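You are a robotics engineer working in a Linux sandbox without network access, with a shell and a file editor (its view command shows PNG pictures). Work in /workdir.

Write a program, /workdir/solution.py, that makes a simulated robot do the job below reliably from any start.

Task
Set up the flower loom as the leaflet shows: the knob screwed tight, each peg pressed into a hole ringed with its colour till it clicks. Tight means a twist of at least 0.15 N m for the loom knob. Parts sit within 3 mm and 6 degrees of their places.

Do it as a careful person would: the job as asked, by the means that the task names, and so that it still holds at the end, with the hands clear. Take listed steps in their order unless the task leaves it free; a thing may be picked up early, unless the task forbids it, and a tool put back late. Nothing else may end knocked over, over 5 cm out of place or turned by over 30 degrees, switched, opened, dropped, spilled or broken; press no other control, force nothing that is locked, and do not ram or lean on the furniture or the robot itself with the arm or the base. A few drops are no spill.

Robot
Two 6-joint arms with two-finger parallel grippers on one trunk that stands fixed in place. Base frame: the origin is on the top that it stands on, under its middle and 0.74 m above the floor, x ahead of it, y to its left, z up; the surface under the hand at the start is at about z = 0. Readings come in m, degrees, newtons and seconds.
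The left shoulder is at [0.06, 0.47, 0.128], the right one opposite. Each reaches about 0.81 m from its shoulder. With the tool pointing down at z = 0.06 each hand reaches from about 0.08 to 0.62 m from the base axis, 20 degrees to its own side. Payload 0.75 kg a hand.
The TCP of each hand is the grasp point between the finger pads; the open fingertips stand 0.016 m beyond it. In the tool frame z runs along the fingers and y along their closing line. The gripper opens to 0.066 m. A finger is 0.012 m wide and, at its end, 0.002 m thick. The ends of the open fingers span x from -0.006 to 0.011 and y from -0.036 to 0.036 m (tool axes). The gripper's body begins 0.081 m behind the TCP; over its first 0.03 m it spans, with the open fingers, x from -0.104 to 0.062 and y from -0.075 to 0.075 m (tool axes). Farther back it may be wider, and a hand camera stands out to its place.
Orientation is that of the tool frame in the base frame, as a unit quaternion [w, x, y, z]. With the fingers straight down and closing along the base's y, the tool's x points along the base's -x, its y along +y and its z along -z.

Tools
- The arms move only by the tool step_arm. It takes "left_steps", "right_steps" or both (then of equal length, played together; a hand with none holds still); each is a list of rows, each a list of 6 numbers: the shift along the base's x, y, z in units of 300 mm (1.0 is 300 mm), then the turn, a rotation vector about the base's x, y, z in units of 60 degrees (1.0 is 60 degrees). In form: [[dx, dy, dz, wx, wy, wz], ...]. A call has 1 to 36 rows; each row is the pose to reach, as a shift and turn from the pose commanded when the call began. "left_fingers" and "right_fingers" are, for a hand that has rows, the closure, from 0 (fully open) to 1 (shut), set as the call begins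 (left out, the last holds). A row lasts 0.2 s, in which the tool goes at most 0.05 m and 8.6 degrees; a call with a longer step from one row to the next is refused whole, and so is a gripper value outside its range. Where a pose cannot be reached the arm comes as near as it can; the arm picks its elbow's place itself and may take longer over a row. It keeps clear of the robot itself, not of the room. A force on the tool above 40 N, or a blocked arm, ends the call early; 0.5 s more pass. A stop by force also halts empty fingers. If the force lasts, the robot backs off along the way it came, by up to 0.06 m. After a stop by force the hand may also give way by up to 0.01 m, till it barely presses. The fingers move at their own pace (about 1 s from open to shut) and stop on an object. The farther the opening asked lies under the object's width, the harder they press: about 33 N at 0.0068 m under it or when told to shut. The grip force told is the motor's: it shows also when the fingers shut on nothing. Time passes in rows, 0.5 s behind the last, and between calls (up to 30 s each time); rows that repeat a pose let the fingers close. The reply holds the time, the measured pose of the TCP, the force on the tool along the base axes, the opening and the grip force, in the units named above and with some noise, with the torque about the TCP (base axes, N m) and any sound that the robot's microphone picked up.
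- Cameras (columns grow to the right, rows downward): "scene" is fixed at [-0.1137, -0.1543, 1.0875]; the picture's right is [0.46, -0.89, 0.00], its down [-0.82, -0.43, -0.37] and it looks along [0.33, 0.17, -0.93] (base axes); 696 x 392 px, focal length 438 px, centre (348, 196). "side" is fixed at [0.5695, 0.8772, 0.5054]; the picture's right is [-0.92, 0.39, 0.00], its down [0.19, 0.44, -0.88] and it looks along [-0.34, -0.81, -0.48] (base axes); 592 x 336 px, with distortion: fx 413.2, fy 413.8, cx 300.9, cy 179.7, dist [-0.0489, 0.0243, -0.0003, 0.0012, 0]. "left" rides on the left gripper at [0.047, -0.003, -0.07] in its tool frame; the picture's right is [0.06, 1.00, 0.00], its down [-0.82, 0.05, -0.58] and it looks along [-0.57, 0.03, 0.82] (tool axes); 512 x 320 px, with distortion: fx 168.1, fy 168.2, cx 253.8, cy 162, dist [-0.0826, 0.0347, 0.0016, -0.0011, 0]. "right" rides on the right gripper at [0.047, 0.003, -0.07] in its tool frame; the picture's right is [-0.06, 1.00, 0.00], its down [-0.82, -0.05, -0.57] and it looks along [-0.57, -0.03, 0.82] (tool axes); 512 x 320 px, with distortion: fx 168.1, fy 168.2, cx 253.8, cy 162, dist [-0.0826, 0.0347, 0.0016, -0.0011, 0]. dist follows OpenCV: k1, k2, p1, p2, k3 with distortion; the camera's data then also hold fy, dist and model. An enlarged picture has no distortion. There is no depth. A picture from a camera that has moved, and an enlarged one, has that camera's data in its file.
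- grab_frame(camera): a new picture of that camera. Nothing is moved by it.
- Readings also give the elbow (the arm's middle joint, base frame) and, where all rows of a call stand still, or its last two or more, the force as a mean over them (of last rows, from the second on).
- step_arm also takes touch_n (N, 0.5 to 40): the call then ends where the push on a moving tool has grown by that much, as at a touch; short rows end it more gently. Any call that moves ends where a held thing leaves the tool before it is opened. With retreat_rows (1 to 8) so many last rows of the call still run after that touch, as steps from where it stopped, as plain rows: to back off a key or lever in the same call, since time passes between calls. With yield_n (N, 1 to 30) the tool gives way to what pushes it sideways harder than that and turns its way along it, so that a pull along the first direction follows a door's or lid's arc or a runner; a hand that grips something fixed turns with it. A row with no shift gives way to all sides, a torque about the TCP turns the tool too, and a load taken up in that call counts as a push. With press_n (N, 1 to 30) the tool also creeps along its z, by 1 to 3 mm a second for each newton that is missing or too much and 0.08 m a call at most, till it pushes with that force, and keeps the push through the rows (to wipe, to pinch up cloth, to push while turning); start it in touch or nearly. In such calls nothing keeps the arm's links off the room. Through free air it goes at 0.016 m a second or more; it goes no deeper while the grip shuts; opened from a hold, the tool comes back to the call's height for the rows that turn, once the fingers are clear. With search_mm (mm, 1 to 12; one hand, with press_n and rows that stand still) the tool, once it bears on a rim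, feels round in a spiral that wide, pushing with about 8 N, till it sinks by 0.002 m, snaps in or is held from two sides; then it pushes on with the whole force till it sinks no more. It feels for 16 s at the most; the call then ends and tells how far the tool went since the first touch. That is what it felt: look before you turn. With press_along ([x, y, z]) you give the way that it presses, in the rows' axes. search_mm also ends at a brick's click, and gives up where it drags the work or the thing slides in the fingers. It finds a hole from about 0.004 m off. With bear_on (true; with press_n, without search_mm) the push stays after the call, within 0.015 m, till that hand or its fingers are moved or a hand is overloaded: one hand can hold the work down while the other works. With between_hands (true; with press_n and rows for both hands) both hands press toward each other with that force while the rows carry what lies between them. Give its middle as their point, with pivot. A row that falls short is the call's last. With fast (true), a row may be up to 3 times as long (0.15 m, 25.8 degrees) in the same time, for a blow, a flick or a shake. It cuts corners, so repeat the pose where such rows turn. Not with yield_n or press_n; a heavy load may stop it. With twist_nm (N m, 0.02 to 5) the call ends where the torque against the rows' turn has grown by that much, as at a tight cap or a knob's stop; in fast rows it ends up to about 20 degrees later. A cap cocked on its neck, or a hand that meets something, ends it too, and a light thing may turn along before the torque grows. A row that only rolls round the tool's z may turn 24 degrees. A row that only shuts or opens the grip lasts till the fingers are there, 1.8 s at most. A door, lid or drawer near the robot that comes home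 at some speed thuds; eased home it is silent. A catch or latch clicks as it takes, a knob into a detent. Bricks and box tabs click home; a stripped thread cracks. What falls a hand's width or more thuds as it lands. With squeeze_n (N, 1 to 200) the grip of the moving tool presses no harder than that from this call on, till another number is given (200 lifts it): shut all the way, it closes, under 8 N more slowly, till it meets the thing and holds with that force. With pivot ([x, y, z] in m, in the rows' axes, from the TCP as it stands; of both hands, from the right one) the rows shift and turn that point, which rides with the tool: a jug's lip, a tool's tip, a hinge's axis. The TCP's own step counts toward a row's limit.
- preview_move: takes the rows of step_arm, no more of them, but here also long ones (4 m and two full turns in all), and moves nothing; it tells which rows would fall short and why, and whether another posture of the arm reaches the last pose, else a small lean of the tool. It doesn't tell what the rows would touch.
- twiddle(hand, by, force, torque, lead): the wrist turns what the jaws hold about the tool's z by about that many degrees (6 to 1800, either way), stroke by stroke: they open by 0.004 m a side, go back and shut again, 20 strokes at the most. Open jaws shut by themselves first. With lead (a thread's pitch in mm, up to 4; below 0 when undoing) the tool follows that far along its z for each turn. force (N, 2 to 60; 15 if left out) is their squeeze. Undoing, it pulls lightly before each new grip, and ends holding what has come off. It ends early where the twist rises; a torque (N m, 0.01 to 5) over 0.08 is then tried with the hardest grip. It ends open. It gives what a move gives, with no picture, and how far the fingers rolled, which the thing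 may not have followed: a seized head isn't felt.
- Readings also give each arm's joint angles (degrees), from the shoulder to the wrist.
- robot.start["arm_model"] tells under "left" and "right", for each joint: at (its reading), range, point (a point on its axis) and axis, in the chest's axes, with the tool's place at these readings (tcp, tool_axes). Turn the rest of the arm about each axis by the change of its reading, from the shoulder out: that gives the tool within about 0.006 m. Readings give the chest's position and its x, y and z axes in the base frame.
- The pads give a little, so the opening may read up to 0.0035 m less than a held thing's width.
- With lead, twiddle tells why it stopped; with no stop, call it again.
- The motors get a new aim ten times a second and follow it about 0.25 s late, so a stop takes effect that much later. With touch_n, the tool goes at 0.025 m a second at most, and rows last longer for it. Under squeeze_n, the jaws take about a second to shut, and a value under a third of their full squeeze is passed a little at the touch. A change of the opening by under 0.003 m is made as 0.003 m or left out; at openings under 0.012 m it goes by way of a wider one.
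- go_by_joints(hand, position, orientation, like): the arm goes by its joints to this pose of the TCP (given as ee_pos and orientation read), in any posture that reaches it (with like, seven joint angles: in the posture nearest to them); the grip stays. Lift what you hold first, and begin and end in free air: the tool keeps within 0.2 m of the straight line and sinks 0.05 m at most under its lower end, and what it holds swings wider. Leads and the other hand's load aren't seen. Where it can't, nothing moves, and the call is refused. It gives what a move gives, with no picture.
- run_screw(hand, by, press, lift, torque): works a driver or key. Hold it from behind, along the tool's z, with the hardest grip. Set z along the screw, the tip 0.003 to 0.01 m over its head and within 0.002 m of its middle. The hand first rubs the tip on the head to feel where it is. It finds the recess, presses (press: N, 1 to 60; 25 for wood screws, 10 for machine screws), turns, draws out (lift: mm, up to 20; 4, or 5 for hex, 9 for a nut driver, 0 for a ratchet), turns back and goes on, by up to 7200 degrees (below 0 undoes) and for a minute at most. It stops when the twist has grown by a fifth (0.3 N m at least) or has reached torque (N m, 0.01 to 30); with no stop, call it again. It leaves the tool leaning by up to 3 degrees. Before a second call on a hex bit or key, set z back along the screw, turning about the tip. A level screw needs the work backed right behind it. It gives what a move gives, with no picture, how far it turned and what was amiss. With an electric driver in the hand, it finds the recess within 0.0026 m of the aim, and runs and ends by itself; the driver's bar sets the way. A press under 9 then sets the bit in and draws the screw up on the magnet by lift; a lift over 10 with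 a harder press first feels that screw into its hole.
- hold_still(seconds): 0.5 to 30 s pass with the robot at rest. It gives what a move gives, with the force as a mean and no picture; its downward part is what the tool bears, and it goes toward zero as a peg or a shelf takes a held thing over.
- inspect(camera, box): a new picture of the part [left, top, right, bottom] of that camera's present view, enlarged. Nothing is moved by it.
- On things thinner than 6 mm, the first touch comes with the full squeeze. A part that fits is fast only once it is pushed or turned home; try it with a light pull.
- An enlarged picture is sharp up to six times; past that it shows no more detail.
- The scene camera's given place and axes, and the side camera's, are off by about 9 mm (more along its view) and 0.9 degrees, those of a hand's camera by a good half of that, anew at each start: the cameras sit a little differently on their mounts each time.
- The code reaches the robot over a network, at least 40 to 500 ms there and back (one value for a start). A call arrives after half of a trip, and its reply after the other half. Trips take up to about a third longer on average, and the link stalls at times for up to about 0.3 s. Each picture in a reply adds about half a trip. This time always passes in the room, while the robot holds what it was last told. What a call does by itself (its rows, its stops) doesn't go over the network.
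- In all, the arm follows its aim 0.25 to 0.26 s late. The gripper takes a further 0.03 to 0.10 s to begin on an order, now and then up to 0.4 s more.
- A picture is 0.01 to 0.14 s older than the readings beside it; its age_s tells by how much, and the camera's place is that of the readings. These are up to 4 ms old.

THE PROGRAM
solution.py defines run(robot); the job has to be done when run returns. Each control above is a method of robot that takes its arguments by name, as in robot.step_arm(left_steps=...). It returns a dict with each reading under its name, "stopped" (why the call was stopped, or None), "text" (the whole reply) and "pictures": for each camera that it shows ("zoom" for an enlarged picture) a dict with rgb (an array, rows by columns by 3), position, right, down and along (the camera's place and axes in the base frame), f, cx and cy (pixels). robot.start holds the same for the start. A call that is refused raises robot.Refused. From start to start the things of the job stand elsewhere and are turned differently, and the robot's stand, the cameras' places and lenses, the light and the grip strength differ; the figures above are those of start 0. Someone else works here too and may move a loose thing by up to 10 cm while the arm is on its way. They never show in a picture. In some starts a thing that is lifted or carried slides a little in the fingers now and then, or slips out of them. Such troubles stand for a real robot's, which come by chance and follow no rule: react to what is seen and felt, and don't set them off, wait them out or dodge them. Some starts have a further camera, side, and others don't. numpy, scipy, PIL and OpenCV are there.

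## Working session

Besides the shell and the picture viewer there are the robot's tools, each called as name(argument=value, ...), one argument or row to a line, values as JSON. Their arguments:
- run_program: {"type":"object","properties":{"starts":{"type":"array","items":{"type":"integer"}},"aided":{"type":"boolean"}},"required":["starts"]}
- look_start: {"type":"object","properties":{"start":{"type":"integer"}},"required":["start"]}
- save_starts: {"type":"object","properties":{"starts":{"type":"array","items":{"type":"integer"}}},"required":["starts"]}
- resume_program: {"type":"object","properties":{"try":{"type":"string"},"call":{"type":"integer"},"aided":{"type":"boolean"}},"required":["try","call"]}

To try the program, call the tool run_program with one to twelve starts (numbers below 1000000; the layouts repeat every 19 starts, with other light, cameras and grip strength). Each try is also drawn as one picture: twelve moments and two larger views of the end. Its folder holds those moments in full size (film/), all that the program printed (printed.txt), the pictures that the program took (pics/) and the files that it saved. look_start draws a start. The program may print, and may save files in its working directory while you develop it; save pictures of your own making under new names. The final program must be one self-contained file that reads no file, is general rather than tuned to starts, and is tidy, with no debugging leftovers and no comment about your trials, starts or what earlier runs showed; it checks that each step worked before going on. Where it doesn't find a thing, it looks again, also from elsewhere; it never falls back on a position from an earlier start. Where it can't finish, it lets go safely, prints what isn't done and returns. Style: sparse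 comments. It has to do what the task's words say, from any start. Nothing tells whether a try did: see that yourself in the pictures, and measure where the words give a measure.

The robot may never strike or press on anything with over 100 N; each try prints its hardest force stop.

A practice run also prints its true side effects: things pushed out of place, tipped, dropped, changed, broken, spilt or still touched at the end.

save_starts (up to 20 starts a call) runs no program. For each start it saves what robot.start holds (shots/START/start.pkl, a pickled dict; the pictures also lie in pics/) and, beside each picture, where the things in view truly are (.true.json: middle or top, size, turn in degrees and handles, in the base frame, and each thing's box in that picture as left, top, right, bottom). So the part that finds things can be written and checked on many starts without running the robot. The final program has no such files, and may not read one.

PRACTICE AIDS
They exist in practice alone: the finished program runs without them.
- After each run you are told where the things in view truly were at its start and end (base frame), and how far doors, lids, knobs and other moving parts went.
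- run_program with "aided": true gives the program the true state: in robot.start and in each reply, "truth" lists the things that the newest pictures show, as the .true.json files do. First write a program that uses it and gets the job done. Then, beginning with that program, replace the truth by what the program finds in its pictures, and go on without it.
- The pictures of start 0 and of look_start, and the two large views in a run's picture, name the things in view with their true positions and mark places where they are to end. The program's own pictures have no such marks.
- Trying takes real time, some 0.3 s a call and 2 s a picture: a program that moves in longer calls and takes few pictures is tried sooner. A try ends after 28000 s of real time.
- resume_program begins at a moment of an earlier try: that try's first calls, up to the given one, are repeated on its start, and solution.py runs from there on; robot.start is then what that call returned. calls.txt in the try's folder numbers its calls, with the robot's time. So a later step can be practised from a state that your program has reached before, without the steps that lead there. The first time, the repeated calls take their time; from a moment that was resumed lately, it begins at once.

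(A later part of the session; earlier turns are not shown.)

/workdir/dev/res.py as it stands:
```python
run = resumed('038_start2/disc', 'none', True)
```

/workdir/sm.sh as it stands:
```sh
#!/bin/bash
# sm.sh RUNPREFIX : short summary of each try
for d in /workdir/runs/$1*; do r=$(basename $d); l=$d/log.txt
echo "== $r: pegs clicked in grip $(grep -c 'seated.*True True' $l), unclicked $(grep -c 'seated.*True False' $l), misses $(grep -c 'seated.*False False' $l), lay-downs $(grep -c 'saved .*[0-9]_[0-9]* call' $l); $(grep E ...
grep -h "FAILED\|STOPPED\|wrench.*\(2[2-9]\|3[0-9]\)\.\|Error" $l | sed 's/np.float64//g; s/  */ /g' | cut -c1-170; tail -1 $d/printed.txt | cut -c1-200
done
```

run_program(
  starts=[20,22,23,25,26,27],
)

```text
start 20: the program ran to its end; ended at 2023 s after 923 calls; force stops 0; side effects: none; picture: runs/043_start20/film.png
truly, at the start (base frame, m): loom base middle [0.293, -0.001, 0.035], turned 27.0 degrees; loom ring middle [0.413, 0.32, 0.013], turned -90.0 degrees; loom disc middle [0.421, -0.233, 0.021], turned -147.0 degrees; loom knob middle [0.24, -0.404, 0.013], turned -12.0 degrees; loom peg middle [0.147, -0.26, 0.006], turned 47.0 degrees; loom peg middle [0.285, 0.207, 0.01], turned -76.0 degrees; loom peg middle [0.202, 0.239, 0.006], turned 165.0 degrees; loom peg middle [0.491, -0.355, 0.012], turned 61.0 degrees; loom peg middle [0.24, 0.392, 0.032], turned -90.0 degrees; loom peg middle [0.255, -0.193, 0.012], turned 86.0 degrees; loom peg middle [0.5, -0.398, 0.01], turned -84.0 degrees; loom peg middle [0.297, 0.433, 0.009], turned 135.0 degrees; loom peg middle [0.087, 0.202, 0.006], turned -17.0 degrees; loom peg middle [0.326, -0.176, 0.008], turned 100.0 degrees; loom peg middle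 [0.258, 0.35, 0.03], turned 91.0 degrees; loom peg middle [0.199, -0.29, 0.006], turned 76.0 degrees
truly, at the end (base frame, m): loom base middle [0.296, 0.021, 0.035], turned 26.0 degrees; loom ring middle [0.295, 0.021, 0.035], turned -154.0 degrees; loom disc middle [0.295, 0.02, 0.043], turned -154.0 degrees; loom knob middle [0.296, 0.021, 0.068], turned 46.0 degrees; loom peg middle [0.363, 0.054, 0.055], turned -56.0 degrees; loom peg middle [0.366, -0.003, 0.055], turned 61.0 degrees; loom peg middle [0.329, -0.047, 0.055], turned -19.0 degrees; loom peg middle [0.224, 0.045, 0.055], turned -17.0 degrees; loom peg middle [0.262, 0.088, 0.056], turned 29.0 degrees; loom peg middle [0.32, 0.092, 0.055], turned -53.0 degrees; loom peg middle [0.228, -0.012, 0.055], turned -58.0 degrees; loom peg middle [0.271, -0.05, 0.055], turned 81.0 degrees; loom peg middle [0.267, -0.012, 0.056], turned 80.0 degrees; loom peg middle [0.293, 0.063, 0.055], turned -66.0 degrees; loom peg middle [0.263, 0.049, 0.055], turned -151.0 degrees; loom peg middle [0.338, 0.023, 0.055], turned -1.0 degrees
The loom is set up.

start 22: the program ran to its end; ended at 1923 s after 983 calls; force stops 0; side effects: none; picture: runs/043_start22/film.png
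truly, at the start (base frame, m): loom base middle [0.213, -0.037, 0.035], turned -7.0 degrees; loom ring middle [0.456, 0.326, 0.013], turned 128.0 degrees; loom disc middle [0.411, -0.275, 0.021], turned 177.0 degrees; loom knob middle [0.296, -0.227, 0.014], turned 179.0 degrees; loom peg middle [0.045, -0.162, 0.006], turned -32.0 degrees; loom peg middle [0.269, 0.213, 0.012], turned -6.0 degrees; loom peg middle [0.079, 0.187, 0.006], turned 91.0 degrees; loom peg middle [0.396, -0.447, 0.01], turned -14.0 degrees; loom peg middle [0.246, 0.376, 0.012], turned -86.0 degrees; loom peg middle [0.415, -0.407, 0.012], turned 154.0 degrees; loom peg middle [0.264, -0.469, 0.006], turned -122.0 degrees; loom peg middle [0.164, 0.377, 0.006], turned -107.0 degrees; loom peg middle [0.124, 0.202, 0.006], turned 121.0 degrees; loom peg middle [0.465, -0.41, 0.01], turned -59.0 degrees; loom peg middle [0.242, 0.215, 0.032], turned -91.0 degrees; loom peg middle [0.069, -0.239, 0.006], turned -149.0 degrees
truly, at the end (base frame, m): loom base middle [0.214, -0.029, 0.035], turned -9.0 degrees; loom ring middle [0.214, -0.029, 0.035], turned 81.0 degrees; loom disc middle [0.214, -0.029, 0.043], turned -99.0 degrees; loom knob middle [0.214, -0.029, 0.068], turned -175.0 degrees; loom peg middle [0.14, -0.017, 0.055], turned -81.0 degrees; loom peg middle [0.153, -0.073, 0.055], turned 66.0 degrees; loom peg middle [0.288, -0.041, 0.056], turned 70.0 degrees; loom peg middle [0.17, 0.032, 0.055], turned -60.0 degrees; loom peg middle [0.202, -0.103, 0.055], turned 144.0 degrees; loom peg middle [0.274, 0.016, 0.055], turned -52.0 degrees; loom peg middle [0.225, 0.045, 0.055], turned -77.0 degrees; loom peg middle [0.258, -0.09, 0.055], turned 5.0 degrees; loom peg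 middle [0.224, -0.071, 0.055], turned 69.0 degrees; loom peg middle [0.177, -0.006, 0.056], turned -11.0 degrees; loom peg middle [0.204, 0.013, 0.055], turned 11.0 degrees; loom peg middle [0.236, 0.008, 0.055], turned -99.0 degrees
The loom is set up.

start 23: the program ran to its end; ended at 1920 s after 939 calls; force stops 0; side effects: none; picture: runs/043_start23/film.png
truly, at the start (base frame, m): loom base middle [0.321, -0.025, 0.035], turned -85.0 degrees; loom ring middle [0.366, 0.355, 0.013], turned 68.0 degrees; loom disc middle [0.358, -0.229, 0.021], turned -4.0 degrees; loom knob middle [0.303, -0.452, 0.014], turned 152.0 degrees; loom peg middle [0.129, -0.219, 0.006], turned -129.0 degrees; loom peg middle [0.35, 0.215, 0.012], turned -162.0 degrees; loom peg middle [0.158, 0.28, 0.008], turned 144.0 degrees; loom peg middle [0.191, -0.191, 0.006], turned 114.0 degrees; loom peg middle [0.215, 0.296, 0.012], turned 6.0 degrees; loom peg middle [0.304, -0.372, 0.012], turned 117.0 degrees; loom peg middle [0.263, -0.419, 0.012], turned 38.0 degrees; loom peg middle [0.299, 0.215, 0.012], turned -14.0 degrees; loom peg middle [0.01, 0.249, 0.006], turned 168.0 degrees; loom peg middle [0.237, -0.457, 0.008], turned -133.0 degrees; loom peg middle [0.251, 0.195, 0.01], turned -52.0 degrees; loom peg middle [0.004, -0.302, 0.006], turned 105.0 degrees
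truly, at the end (base frame, m): loom base middle [0.316, -0.038, 0.035], turned -88.0 degrees; loom ring middle [0.316, -0.038, 0.035], turned 2.0 degrees; loom disc middle [0.316, -0.038, 0.043], turned 2.0 degrees; loom knob middle [0.316, -0.038, 0.068], turned -113.0 degrees; loom peg middle [0.39, -0.035, 0.055], turned 2.0 degrees; loom peg middle [0.371, -0.089, 0.055], turned 14.0 degrees; loom peg middle [0.318, -0.113, 0.055], turned 66.0 degrees; loom peg middle [0.367, 0.017, 0.055], turned -102.0 degrees; loom peg middle [0.241, -0.041, 0.055], turned 34.0 degrees; loom peg middle [0.26, 0.013, 0.055], turned -62.0 degrees; loom peg middle [0.313, 0.037, 0.055], turned -56.0 degrees; loom peg middle [0.265, -0.093, 0.055], turned 49.0 degrees; loom peg middle [0.334, -0.077, 0.055], turned 87.0 degrees; loom peg middle [0.331, 0.002, 0.055], turned -71.0 degrees; loom peg middle [0.277, -0.056, 0.056], turned 95.0 degrees; loom peg middle [0.301, -0.078, 0.055], turned -73.0 degrees
Could not press in red peg 3 this time: the fingers missed the peg.
The loom is set up.

start 25: the program ran to its end; ended at 1822 s after 999 calls; force stops 0; side effects: none; picture: runs/043_start25/film.png
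truly, at the start (base frame, m): loom base middle [0.241, -0.004, 0.035], turned 172.0 degrees; loom ring middle [0.449, 0.403, 0.013], turned 119.0 degrees; loom disc middle [0.445, -0.204, 0.021], turned 23.0 degrees; loom knob middle [0.463, -0.34, 0.016], turned -114.0 degrees; loom peg middle [0.105, -0.231, 0.006], turned -69.0 degrees; loom peg middle [0.208, 0.392, 0.006], turned 169.0 degrees; loom peg middle [0.117, 0.24, 0.006], turned -67.0 degrees; loom peg middle [0.342, -0.292, 0.012], turned 86.0 degrees; loom peg middle [0.378, 0.211, 0.01], turned -78.0 degrees; loom peg middle [0.391, -0.3, 0.012], turned 1.0 degrees; loom peg middle [0.328, -0.349, 0.012], turned 63.0 degrees; loom peg middle [0.363, 0.247, 0.012], turned -56.0 degrees; loom peg middle [0.224, 0.145, 0.006], turned 88.0 degrees; loom peg middle [0.393, -0.356, 0.012], turned 147.0 degrees; loom peg middle [0.312, 0.283, 0.012], turned 3.0 degrees; loom peg middle [0.173, -0.207, 0.006], turned 26.0 degrees
truly, at the end (base frame, m): loom base middle [0.233, -0.033, 0.035], turned 169.0 degrees; loom ring middle [0.233, -0.033, 0.035], turned 79.0 degrees; loom disc middle [0.233, -0.033, 0.043], turned 79.0 degrees; loom knob middle [0.233, -0.033, 0.068], turned -66.0 degrees; loom peg middle [0.307, -0.047, 0.055], turned -100.0 degrees; loom peg middle [0.275, -0.096, 0.055], turned 27.0 degrees; loom peg middle [0.159, -0.02, 0.055], turned 76.0 degrees; loom peg middle [0.191, 0.029, 0.055], turned -134.0 degrees; loom peg middle [0.219, -0.107, 0.055], turned 65.0 degrees; loom peg middle [0.295, 0.009, 0.055], turned -94.0 degrees; loom peg middle [0.247, 0.04, 0.055], turned -96.0 degrees; loom peg middle [0.171, -0.076, 0.056], turned 87.0 degrees; loom peg middle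 [0.191, -0.042, 0.056], turned -49.0 degrees; loom peg middle [0.197, -0.01, 0.056], turned -89.0 degrees; loom peg middle [0.242, -0.076, 0.055], turned 66.0 degrees; loom peg middle [0.257, 0.003, 0.055], turned 6.0 degrees
The loom is set up.

start 26: the program ran to its end; ended at 1817 s after 986 calls; force stops 0; side effects: none; picture: runs/043_start26/film.png
truly, at the start (base frame, m): loom base middle [0.37, 0.012, 0.035], turned 36.0 degrees; loom ring middle [0.458, 0.348, 0.013], turned -84.0 degrees; loom disc middle [0.462, -0.309, 0.021], turned -70.0 degrees; loom knob middle [0.331, -0.421, 0.013], turned -146.0 degrees; loom peg middle [0.226, -0.201, 0.01], turned 24.0 degrees; loom peg middle [0.458, 0.203, 0.008], turned -49.0 degrees; loom peg middle [0.065, 0.22, 0.006], turned -88.0 degrees; loom peg middle [0.345, -0.262, 0.012], turned 18.0 degrees; loom peg middle [0.281, 0.22, 0.012], turned -77.0 degrees; loom peg middle [0.43, -0.418, 0.008], turned -85.0 degrees; loom peg middle [0.314, -0.244, 0.012], turned 13.0 degrees; loom peg middle [0.266, 0.384, 0.03], turned -45.0 degrees; loom peg middle [0.165, 0.214, 0.006], turned 118.0 degrees; loom peg middle [0.518, -0.407, 0.008], turned -64.0 degrees; loom peg middle [0.248, 0.224, 0.012], turned 115.0 degrees; loom peg middle [0.146, -0.269, 0.006], turned -134.0 degrees
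truly, at the end (base frame, m): loom base middle [0.37, 0.012, 0.035], turned 35.0 degrees; loom ring middle [0.37, 0.012, 0.035], turned -145.0 degrees; loom disc middle [0.37, 0.012, 0.043], turned -55.0 degrees; loom knob middle [0.37, 0.012, 0.068], turned -76.0 degrees; loom peg middle [0.327, 0.074, 0.055], turned 15.0 degrees; loom peg middle [0.357, -0.062, 0.055], turned 66.0 degrees; loom peg middle [0.413, -0.049, 0.055], turned 42.0 degrees; loom peg middle [0.296, 0.025, 0.055], turned -38.0 degrees; loom peg middle [0.309, -0.031, 0.055], turned 63.0 degrees; loom peg middle [0.444, -0.001, 0.056], turned 60.0 degrees; loom peg middle [0.432, 0.055, 0.055], turned -33.0 degrees; loom peg middle [0.383, 0.086, 0.056], turned 89.0 degrees; loom peg middle [0.406, -0.011, 0.057], turned 19.0 degrees; loom peg middle [0.361, 0.054, 0.055], turned -60.0 degrees; loom peg middle [0.347, -0.024, 0.055], turned 24.0 degrees; loom peg middle [0.412, 0.022, 0.055], turned 116.0 degrees
Could not put on the disc this time: the disc does not go into its place.
Could not press in red peg 3 this time: a red peg is not where it should be.
The loom is set up.

start 27: the program ran to its end; ended at 1888 s after 942 calls; force stops 0; side effects: none; picture: runs/043_start27/film.png
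truly, at the start (base frame, m): loom base middle [0.389, -0.062, 0.035], turned 10.0 degrees; loom ring middle [0.424, 0.315, 0.013], turned 23.0 degrees; loom disc middle [0.429, -0.314, 0.021], turned 77.0 degrees; loom knob middle [0.359, -0.48, 0.016], turned 153.0 degrees; loom peg middle [0.11, -0.28, 0.006], turned -27.0 degrees; loom peg middle [0.358, 0.178, 0.012], turned 55.0 degrees; loom peg middle [0.116, 0.124, 0.006], turned 116.0 degrees; loom peg middle [0.322, -0.349, 0.012], turned 1.0 degrees; loom peg middle [0.235, 0.335, 0.008], turned 143.0 degrees; loom peg middle [0.5, -0.499, 0.006], turned -83.0 degrees; loom peg middle [0.215, -0.444, 0.006], turned -171.0 degrees; loom peg middle [0.457, 0.11, 0.01], turned -22.0 degrees; loom peg middle [0.168, 0.147, 0.006], turned 98.0 degrees; loom peg middle [0.401, -0.448, 0.012], turned -60.0 degrees; loom peg middle [0.316, 0.164, 0.012], turned -155.0 degrees; loom peg middle [0.175, -0.27, 0.006], turned 56.0 degrees
truly, at the end (base frame, m): loom base middle [0.386, -0.061, 0.035], turned 8.0 degrees; loom ring middle [0.386, -0.061, 0.035], turned 9.0 degrees; loom disc middle [0.386, -0.061, 0.043], turned 98.0 degrees; loom knob middle [0.386, -0.061, 0.068], turned -176.0 degrees; loom peg middle [0.375, 0.013, 0.055], turned -67.0 degrees; loom peg middle [0.342, -0.122, 0.055], turned 21.0 degrees; loom peg middle [0.397, -0.135, 0.055], turned 45.0 degrees; loom peg middle [0.326, -0.016, 0.055], turned -97.0 degrees; loom peg middle [0.312, -0.072, 0.055], turned 48.0 degrees; loom peg middle [0.43, 0.0, 0.055], turned 73.0 degrees; loom peg middle [0.46, -0.05, 0.055], turned 30.0 degrees; loom peg middle [0.447, -0.105, 0.055], turned 32.0 degrees; loom peg middle [0.408,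 -0.098, 0.055], turned 43.0 degrees; loom peg middle [0.345, -0.05, 0.055], turned -94.0 degrees; loom peg middle [0.349, -0.083, 0.055], turned 61.0 degrees; loom peg middle [0.397, -0.019, 0.055], turned -49.0 degrees
The loom is set up.
```

```bash
cd /workdir && ./sm.sh 043 2>&1 | head -150
```

```text
== 043_start20: pegs clicked in grip 16, unclicked 0, misses 0, lay-downs 3; 2023.3 END cpu 122.03 MB 388
 453.6 STOPPED step_arm stopped in row 19 (right hand): the held thing left the tool; the commanded pose is now the measured one
 509.1 STOPPED step_arm stopped in row 7 (right hand): the held thing left the tool; the commanded pose is now the measured one
 567.9 STOPPED step_arm stopped in row 6 (right hand): the held thing left the tool; the commanded pose is now the measured one
 623.6 wrench [29.1 36.4 29.2] 
The loom is set up.
== 043_start22: pegs clicked in grip 15, unclicked 1, misses 1, lay-downs 6; 1923.3 END cpu 137.07 MB 388
 440.6 STOPPED step_arm stopped in row 8 (right hand): the held thing left the tool; the commanded pose is now the measured one
 485.1 STOPPED step_arm stopped in row 15 (right hand): the held thing left the tool; the commanded pose is now the measured one
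 517.5 wrench [30. 32.9 22.9 32.6] 
The loom is set up.
== 043_start23: pegs clicked in grip 16, unclicked 0, misses 0, lay-downs 2; 1919.7 END cpu 127.77 MB 388
 509.7 STOPPED step_arm stopped in row 2 (right hand): the held thing left the tool; the commanded pose is now the measured one
 545.5 wrench [28.8 34.3 36.5] 
1071.3 FAILED Failed('the fingers missed the peg')
The loom is set up.
== 043_start25: pegs clicked in grip 15, unclicked 1, misses 0, lay-downs 3; 1821.5 END cpu 123.41 MB 388
 451.3 STOPPED step_arm stopped in row 6 (right hand): the held thing left the tool; the commanded pose is now the measured one
 481.0 STOPPED step_arm stopped in row 2 (right hand): the held thing left the tool; the commanded pose is now the measured one
 508.0 STOPPED step_arm stopped in row 19 (right hand): the held thing left the tool; the commanded pose is now the measured one
 532.9 STOPPED step_arm stopped in row 19 (right hand): the held thing left the tool; the commanded pose is now the measured one
 567.2 STOPPED step_arm stopped in row 2 (right hand): the held thing left the tool; the commanded pose is now the measured one
 600.2 wrench [29.4 36.8 27.5] 
The loom is set up.
== 043_start26: pegs clicked in grip 14, unclicked 2, misses 0, lay-downs 1; 1817.1 END cpu 117.29 MB 389
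 317.1 FAILED Failed('the disc does not go into its place')
 598.3 wrench [26.5 35.5 28.9] 
1073.9 FAILED Failed('a red peg is not where it should be')
The loom is set up.
== 043_start27: pegs clicked in grip 16, unclicked 0, misses 3, lay-downs 2; 1887.7 END cpu 126.59 MB 388
 522.1 wrench [28.1 36.7 32.7] 
The loom is set up.
```

```bash
cd /workdir && ls; ls dev; wc -l src/*; cat build.sh; cat sm.sh; cat lg.sh; cat res.sh
```

```text
build.sh
dev
lg.sh
mont.py
pic.py
pics
res.sh
runs
shots
sm.sh
solution.py
src
start0
v
__pycache__
cal0.pkl
cal0.py
cal1.py
dbg.py
e1.py
e10.py
e2.py
e3.py
e4.py
e5.py
e50.py
e51.py
e52.py
e53.py
e54.py
e6.py
e7.py
e8.py
e9.py
ed.py
fake.py
fr1.py
geo1.py
geo2.py
h.txt
hand.pk
k0.py
knobs.pkl
l5.py
m1.py
m2.py
m3.py
m4.py
m5.py
mkset.py
off.py
ortho.py
p2.py
p4.py
pk.py
res.py
s_new.txt
s_old.txt
src_024
studies.pk
t1.py
t10.py
t11.py
t12.py
t13.py
t14.py
t15.py
t2.py
t20.py
t21.py
t22.py
t3.py
t30.py
t31.py
t32.py
t33.py
t34.py
t35.py
t36.py
t37.py
t38.py
t39.py
t4.py
t40.py
t41.py
t42.py
t43.py
t44.py
t45.py
t46.py
t47.py
t48.py
t49.py
t5.py
t50.py
t6.py
t7.py
t8.py
t9.py
x_home.py
x_k3.py
x_k4.py
x_knob.py
x_knob2.py
x_prev.py
   140 src/a_base.py
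   139 src/b_view.py
   236 src/c_parts.py
   303 src/d_arm.py
    92 src/e_room.py
    45 src/f_calib.py
   245 src/g_find.py
   242 src/h_job.py
   310 src/i_steps.py
   373 src/j_pegs.py
   122 src/k_run.py
  2247 total
#!/bin/bash
# build.sh [dev files...]
cd /workdir; cat src/*.py > solution.py
for f in "$@"; do cat dev/$f.py >> solution.py; done
python3 -c "import ast;ast.parse(open('solution.py').read())"; wc -l solution.py
#!/bin/bash
# sm.sh RUNPREFIX : short summary of each try
for d in /workdir/runs/$1*; do r=$(basename $d); l=$d/log.txt
echo "== $r: pegs clicked in grip $(grep -c 'seated.*True True' $l), unclicked $(grep -c 'seated.*True False' $l), misses $(grep -c 'seated.*False False' $l), lay-downs $(grep -c 'saved .*[0-9]_[0-9]* call' $l); $(grep END $l)"
grep -h "FAILED\|STOPPED\|wrench.*\(2[2-9]\|3[0-9]\)\.\|Error" $l | sed 's/np.float64//g; s/  */ /g' | cut -c1-170; tail -1 $d/printed.txt | cut -c1-200
done
#!/bin/bash
sed 's/np.float64//g; s/  */ /g; s/\[ /[/g; s/ \]/]/g' /workdir/runs/$1/log.txt | grep -v "${2:- trace}" | cut -c1-${3:-220}
#!/bin/bash
# res.sh RUN/STATE [last step] [stop at failure] [extra dev files]
cd /workdir; echo "run = resumed('$1', '${2:-none}', ${3:-False})" > dev/res.py; ./build.sh dbg ${@:4} res
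t=$(grep -h "saved $(basename $1) " runs/$(dirname $1)/log.txt | tail -1 | awk '{print $1}')
awk -v t=$t '$2<=t+0.06{n=$1} END{print "call", n, "t", t}' runs/$(dirname $1)/calls.txt
```

```bash
cd /workdir && cat src/a_base.py src/b_view.py
```

```text
"""Assembles the flower loom: ring, disc and knob, then the pegs colour by colour."""
import copy
import itertools
from collections import Counter, namedtuple
from contextlib import suppress

import cv2
import numpy as np
from scipy import ndimage
from scipy.optimize import least_squares, minimize
from scipy.spatial.distance import cdist

MM = 1e-3
DEG = np.pi / 180
UP = np.array([0., 0., 1.])
DOWN = np.diag([-1., 1., -1.])


class Failed(Exception):
    pass


class Lost(Failed):
    """A thing has to be sought all over the table."""


class Stopped(Failed):
    """The robot ended a move early."""


# ---------------------------------------------------------------- geometry

def unit(v):
    return np.asarray(v, float) / np.linalg.norm(v)


def rot(v):
    return cv2.Rodrigues(np.asarray(v, float))[0]


def rotvec(R):
    return cv2.Rodrigues(np.ascontiguousarray(R[:3, :3], float))[0].ravel()


def pose(R=np.eye(3), p=(0, 0, 0)):
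    T = np.eye(4)
    T[:3, :3], T[:3, 3] = R, p
    return T


def flat(x, y, z, yaw):
    return pose(rot(UP * yaw), (x, y, z))


def inv(T):
    return pose(T[:3, :3].T, -T[:3, :3].T @ T[:3, 3])


def apply(T, points):
    return np.asarray(points) @ T[:3, :3].T + T[:3, 3]


def shifted(T, d):
    return pose(T[:3, :3], T[:3, 3] + d)


def backed(T, d):
    return shifted(T, -T[:3, 2] * d)


def nudged(T, x):
    return pose(rot(x[3:6]) @ T[:3, :3], T[:3, 3] + x[:3])


def difference(A, B):
    return np.r_[A[:3, 3] - B[:3, 3], rotvec(A[:3, :3] @ B[:3, :3].T)]


def axes(x, z):
    z = unit(z)
    y = unit(np.cross(z, x))
    return np.c_[np.cross(y, z), y, z]


def yaw_of(T):
    return np.arctan2(T[1, 0], T[0, 0])


def tilt_of(T):
    return np.arccos(np.clip(T[2, 2], -1, 1))


def levelled(T):
    return flat(*T[:3, 3], yaw_of(T))


def wrap(angle, period=2 * np.pi):
    return (angle + period / 2) % period - period / 2


def polar(radius, angles, z=0.):
    angles = np.asarray(angles, float)
    return np.stack([radius * np.cos(angles), radius * np.sin(angles), np.full_like(angles, z)], -1)


def dist(a, b):
    return np.linalg.norm(np.asarray(a) - b, axis=-1)


def quaternion_matrix(q):
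    w, x, y, z = unit(q)
    return np.array([[1 - 2 * (y * y + z * z), 2 * (x * y - w * z), 2 * (x * z + w * y)],
                     [2 * (x * y + w * z), 1 - 2 * (x * x + z * z), 2 * (y * z - w * x)],
                     [2 * (x * z - w * y), 2 * (y * z + w * x), 1 - 2 * (x * x + y * y)]])


def quaternion(R):
    v = rotvec(R)
    angle = np.linalg.norm(v)
    return np.r_[np.cos(angle / 2), v * np.sinc(angle / (2 * np.pi)) / 2]


def solve(misses, x, scales, rounds=25):
    """Damped least squares; `scales` are sizes of comparable weight for the unknowns."""
    r, damping = misses(x), 1e-3
    for _ in range(rounds):
        J = np.array([(misses(x + d * .02) - r) / .02 for d in np.diag(scales)]).T
        H = J.T @ J
        for _ in range(6):
            step = -np.linalg.solve(H + damping * np.diag(np.diag(H) + 1e-6), J.T @ r)
            trial = misses(x + step * scales)
            if trial @ trial < r @ r:
                break
            damping *= 8
        else:
            break
        x, r, damping = x + step * scales, trial, damping / 4
        if np.abs(step).max() < .02:
            break
    return x, r @ r

# ---------------------------------------------------------------- pictures

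# Each colour by u and v, the logarithms of red and of blue over green.
HUES = dict(purple=lambda u, v: np.minimum(v / .25, (u + .1) / .1), red=lambda u, v: np.minimum((u + .6 * v) / .5, (u - v) / .3),
            teal=lambda u, v: -u / .4, yellow=lambda u, v: (-v - .7 * np.maximum(u, 0)) / .55, wood=lambda u, v: u / .1)


def camera_pose(picture):
    return pose(axes(picture['right'], picture['along']), picture['position'])


def grown(mask, pixels):
    return (cv2.distanceTransform(1 - mask, cv2.DIST_L2, 3) <= pixels).astype(np.uint8)


def blobs(mask, least):
    """The pixels of each patch of a mask with at least that area."""
    count, labels, stats, _ = cv2.connectedComponentsWithStats(mask.astype(np.uint8))
    return [np.argwhere(labels == k)[:, ::-1] for k in range(1, count) if stats[k, 4] >= least]


def touching(mask, other):
    """The patches of a mask that overlap the other mask."""
    labels = cv2.connectedComponents(mask)[1]
    return np.isin(labels, labels[(mask & other) > 0]).astype(np.uint8)


class View:
    """An undistorted picture with the pose of its camera."""

    def __init__(self, picture, T, arm=None, q=None):
        self.rgb, self.f, self.T, self.arm, self.q = picture['rgb'], picture['f'], T, arm, q
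        self.centre = np.array([picture['cx'], picture['cy']])
        self.size = np.array(self.rgb.shape[1::-1])
        self.hidden = np.zeros(self.rgb.shape[:2], np.uint8)
        self.balance((0, 0))

    def balance(self, tint):
        self.tint, self._scores = tint, None

    def without(self, mask):
        view = copy.copy(self)
        view.hidden = self.hidden | mask
        return view

    def project(self, points):
        c = apply(inv(self.T), points)
        return c[..., :2] / np.maximum(c[..., 2:], 1e-3) * self.f + self.centre

    def shows(self, points, margin=0):
        px = self.project(points)
        return ((px >= margin) & (px <= self.size - 1 - margin)).all(-1)

    def clear(self, point, margin=8):
        return self.shows(point, margin) and not self.sample(self.hidden, self.project([point]))[0]

    def steepness(self, point):
        return unit(self.T[:3, 3] - point)[2]

    def rays(self, px):
        n = (np.asarray(px, float) - self.centre) / self.f
        d = np.concatenate([n, np.ones_like(n[..., :1])], -1) @ self.T[:3, :3].T
        return d / np.linalg.norm(d, axis=-1, keepdims=True)

    def on_plane(self, px, z):
        d = self.rays(px)
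        return self.T[:3, 3] + d * (z - self.T[2, 3]) / np.minimum(d[..., 2:], -1e-3)

    def scale(self, point):
        """Pixels per metre at a point."""
        return self.f / max(apply(inv(self.T), point)[2], 1e-3)

    def score(self, colour):
        """Above 1 where a pixel has that colour, whatever its brightness."""
        if self._scores is None:
            smooth = cv2.GaussianBlur(self.rgb.astype(np.float32), (0, 0), .7)
            log = np.log(smooth + 4)
            self._scores = dict(u=log[..., 0] - log[..., 1] - float(self.tint[0]), v=log[..., 2] - log[..., 1] - float(self.tint[1]),
                                light=smooth.max(-1), pale=smooth.min(-1))
        if colour in self._scores:
            return self._scores[colour]
        score = HUES[colour](self._scores['u'], self._scores['v'])
        return score if colour == 'wood' else score * np.clip(self._scores['light'] / 30, 0, 1)

    def sample(self, image, px):
        return ndimage.map_coordinates(image, [px[..., 1], px[..., 0]], order=1, mode='nearest')

    def mask(self, colour):
        return (self.score(colour) > 1).astype(np.uint8)

    def edge(self, mask, within, count):
        """Points on the edge of a mask, where the picture is half way between the colours on both sides."""
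        contours, _ = cv2.findContours(mask & grown(within, 3), cv2.RETR_EXTERNAL, cv2.CHAIN_APPROX_NONE)
        px = np.vstack([c[:, 0] for c in contours] + [np.zeros((0, 2))])
        px = px[((px > 3) & (px < self.size - 4)).all(1) & (self.sample(within & ~self.hidden, px) > .5)]
        px = px[np.linspace(0, len(px) - 1, min(count, len(px))).astype(int)]
        soft = cv2.GaussianBlur(mask.astype(np.float32), (0, 0), 2)
        inward = np.stack([self.sample(cv2.Sobel(soft, cv2.CV_32F, *d), px) for d in ((1, 0), (0, 1))], -1)
        inward /= dist(inward, 0)[:, None] + 1e-9
        steps = np.linspace(-3, 3, 13)[:, None]
        for _ in range(2):
            across = px[:, None] - inward[:, None] * steps
            colours = np.stack([self.sample(self.rgb[..., k].astype(np.float32), across) for k in range(3)], -1)
            colours -= colours[:, -2:].mean(1, keepdims=True)
            contrast = colours[:, :2].mean(1)
            share = np.einsum('nkc,nc->nk', colours, contrast) / (dist(contrast, 0)[:, None] ** 2 + 1)
            px = px - inward * (np.clip(share, -.2, 1.2).mean(1, keepdims=True) - .5) * 6.5
        return px[dist(contrast, 0) > 14]

    def slopes(self, blur):
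        """How the logarithm of each colour changes to the right and downward."""
        smooth = np.log(cv2.GaussianBlur(self.rgb.astype(np.float32), (0, 0), blur) + 8)
        return [cv2.Sobel(smooth, cv2.CV_32F, *way) * np.float32(blur / 3.2) * (1 - self.hidden[..., None]) for way in ((1, 0), (0, 1))]

    def outline(self, mask, within, count=120):
        return self.T[:3, 3], self.rays(self.edge(mask, within, count))

    def hull(self, points):
        mask = np.zeros(self.rgb.shape[:2], np.uint8)
        px = np.clip(self.project(points), -4000, 4000)
        cv2.fillConvexPoly(mask, cv2.convexHull(np.round(px).astype(np.int32)), 1)
        return mask

    def rims(self, colour):
        """Middles and diameters, in pixels, of the whole coloured rims round holes."""
        contours, tree = cv2.findContours(self.mask(colour), cv2.RETR_CCOMP, cv2.CHAIN_APPROX_NONE)
        found = []
        for i, contour in enumerate(contours):
            px = contour[:, 0]
            if tree[0, i, 3] >= 0 or tree[0, i, 2] < 0 or len(px) < 16:
                continue
            if px.min() < 1 or (px > self.size - 2).any():
                continue
            middle, (minor, major), _ = cv2.fitEllipse(contour)
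            if minor > .35 * major and abs(cv2.contourArea(contour) / (np.pi * minor * major / 4) - 1) < .035:
                found.append((*middle, major))
        return np.array(found).reshape(-1, 3)
```

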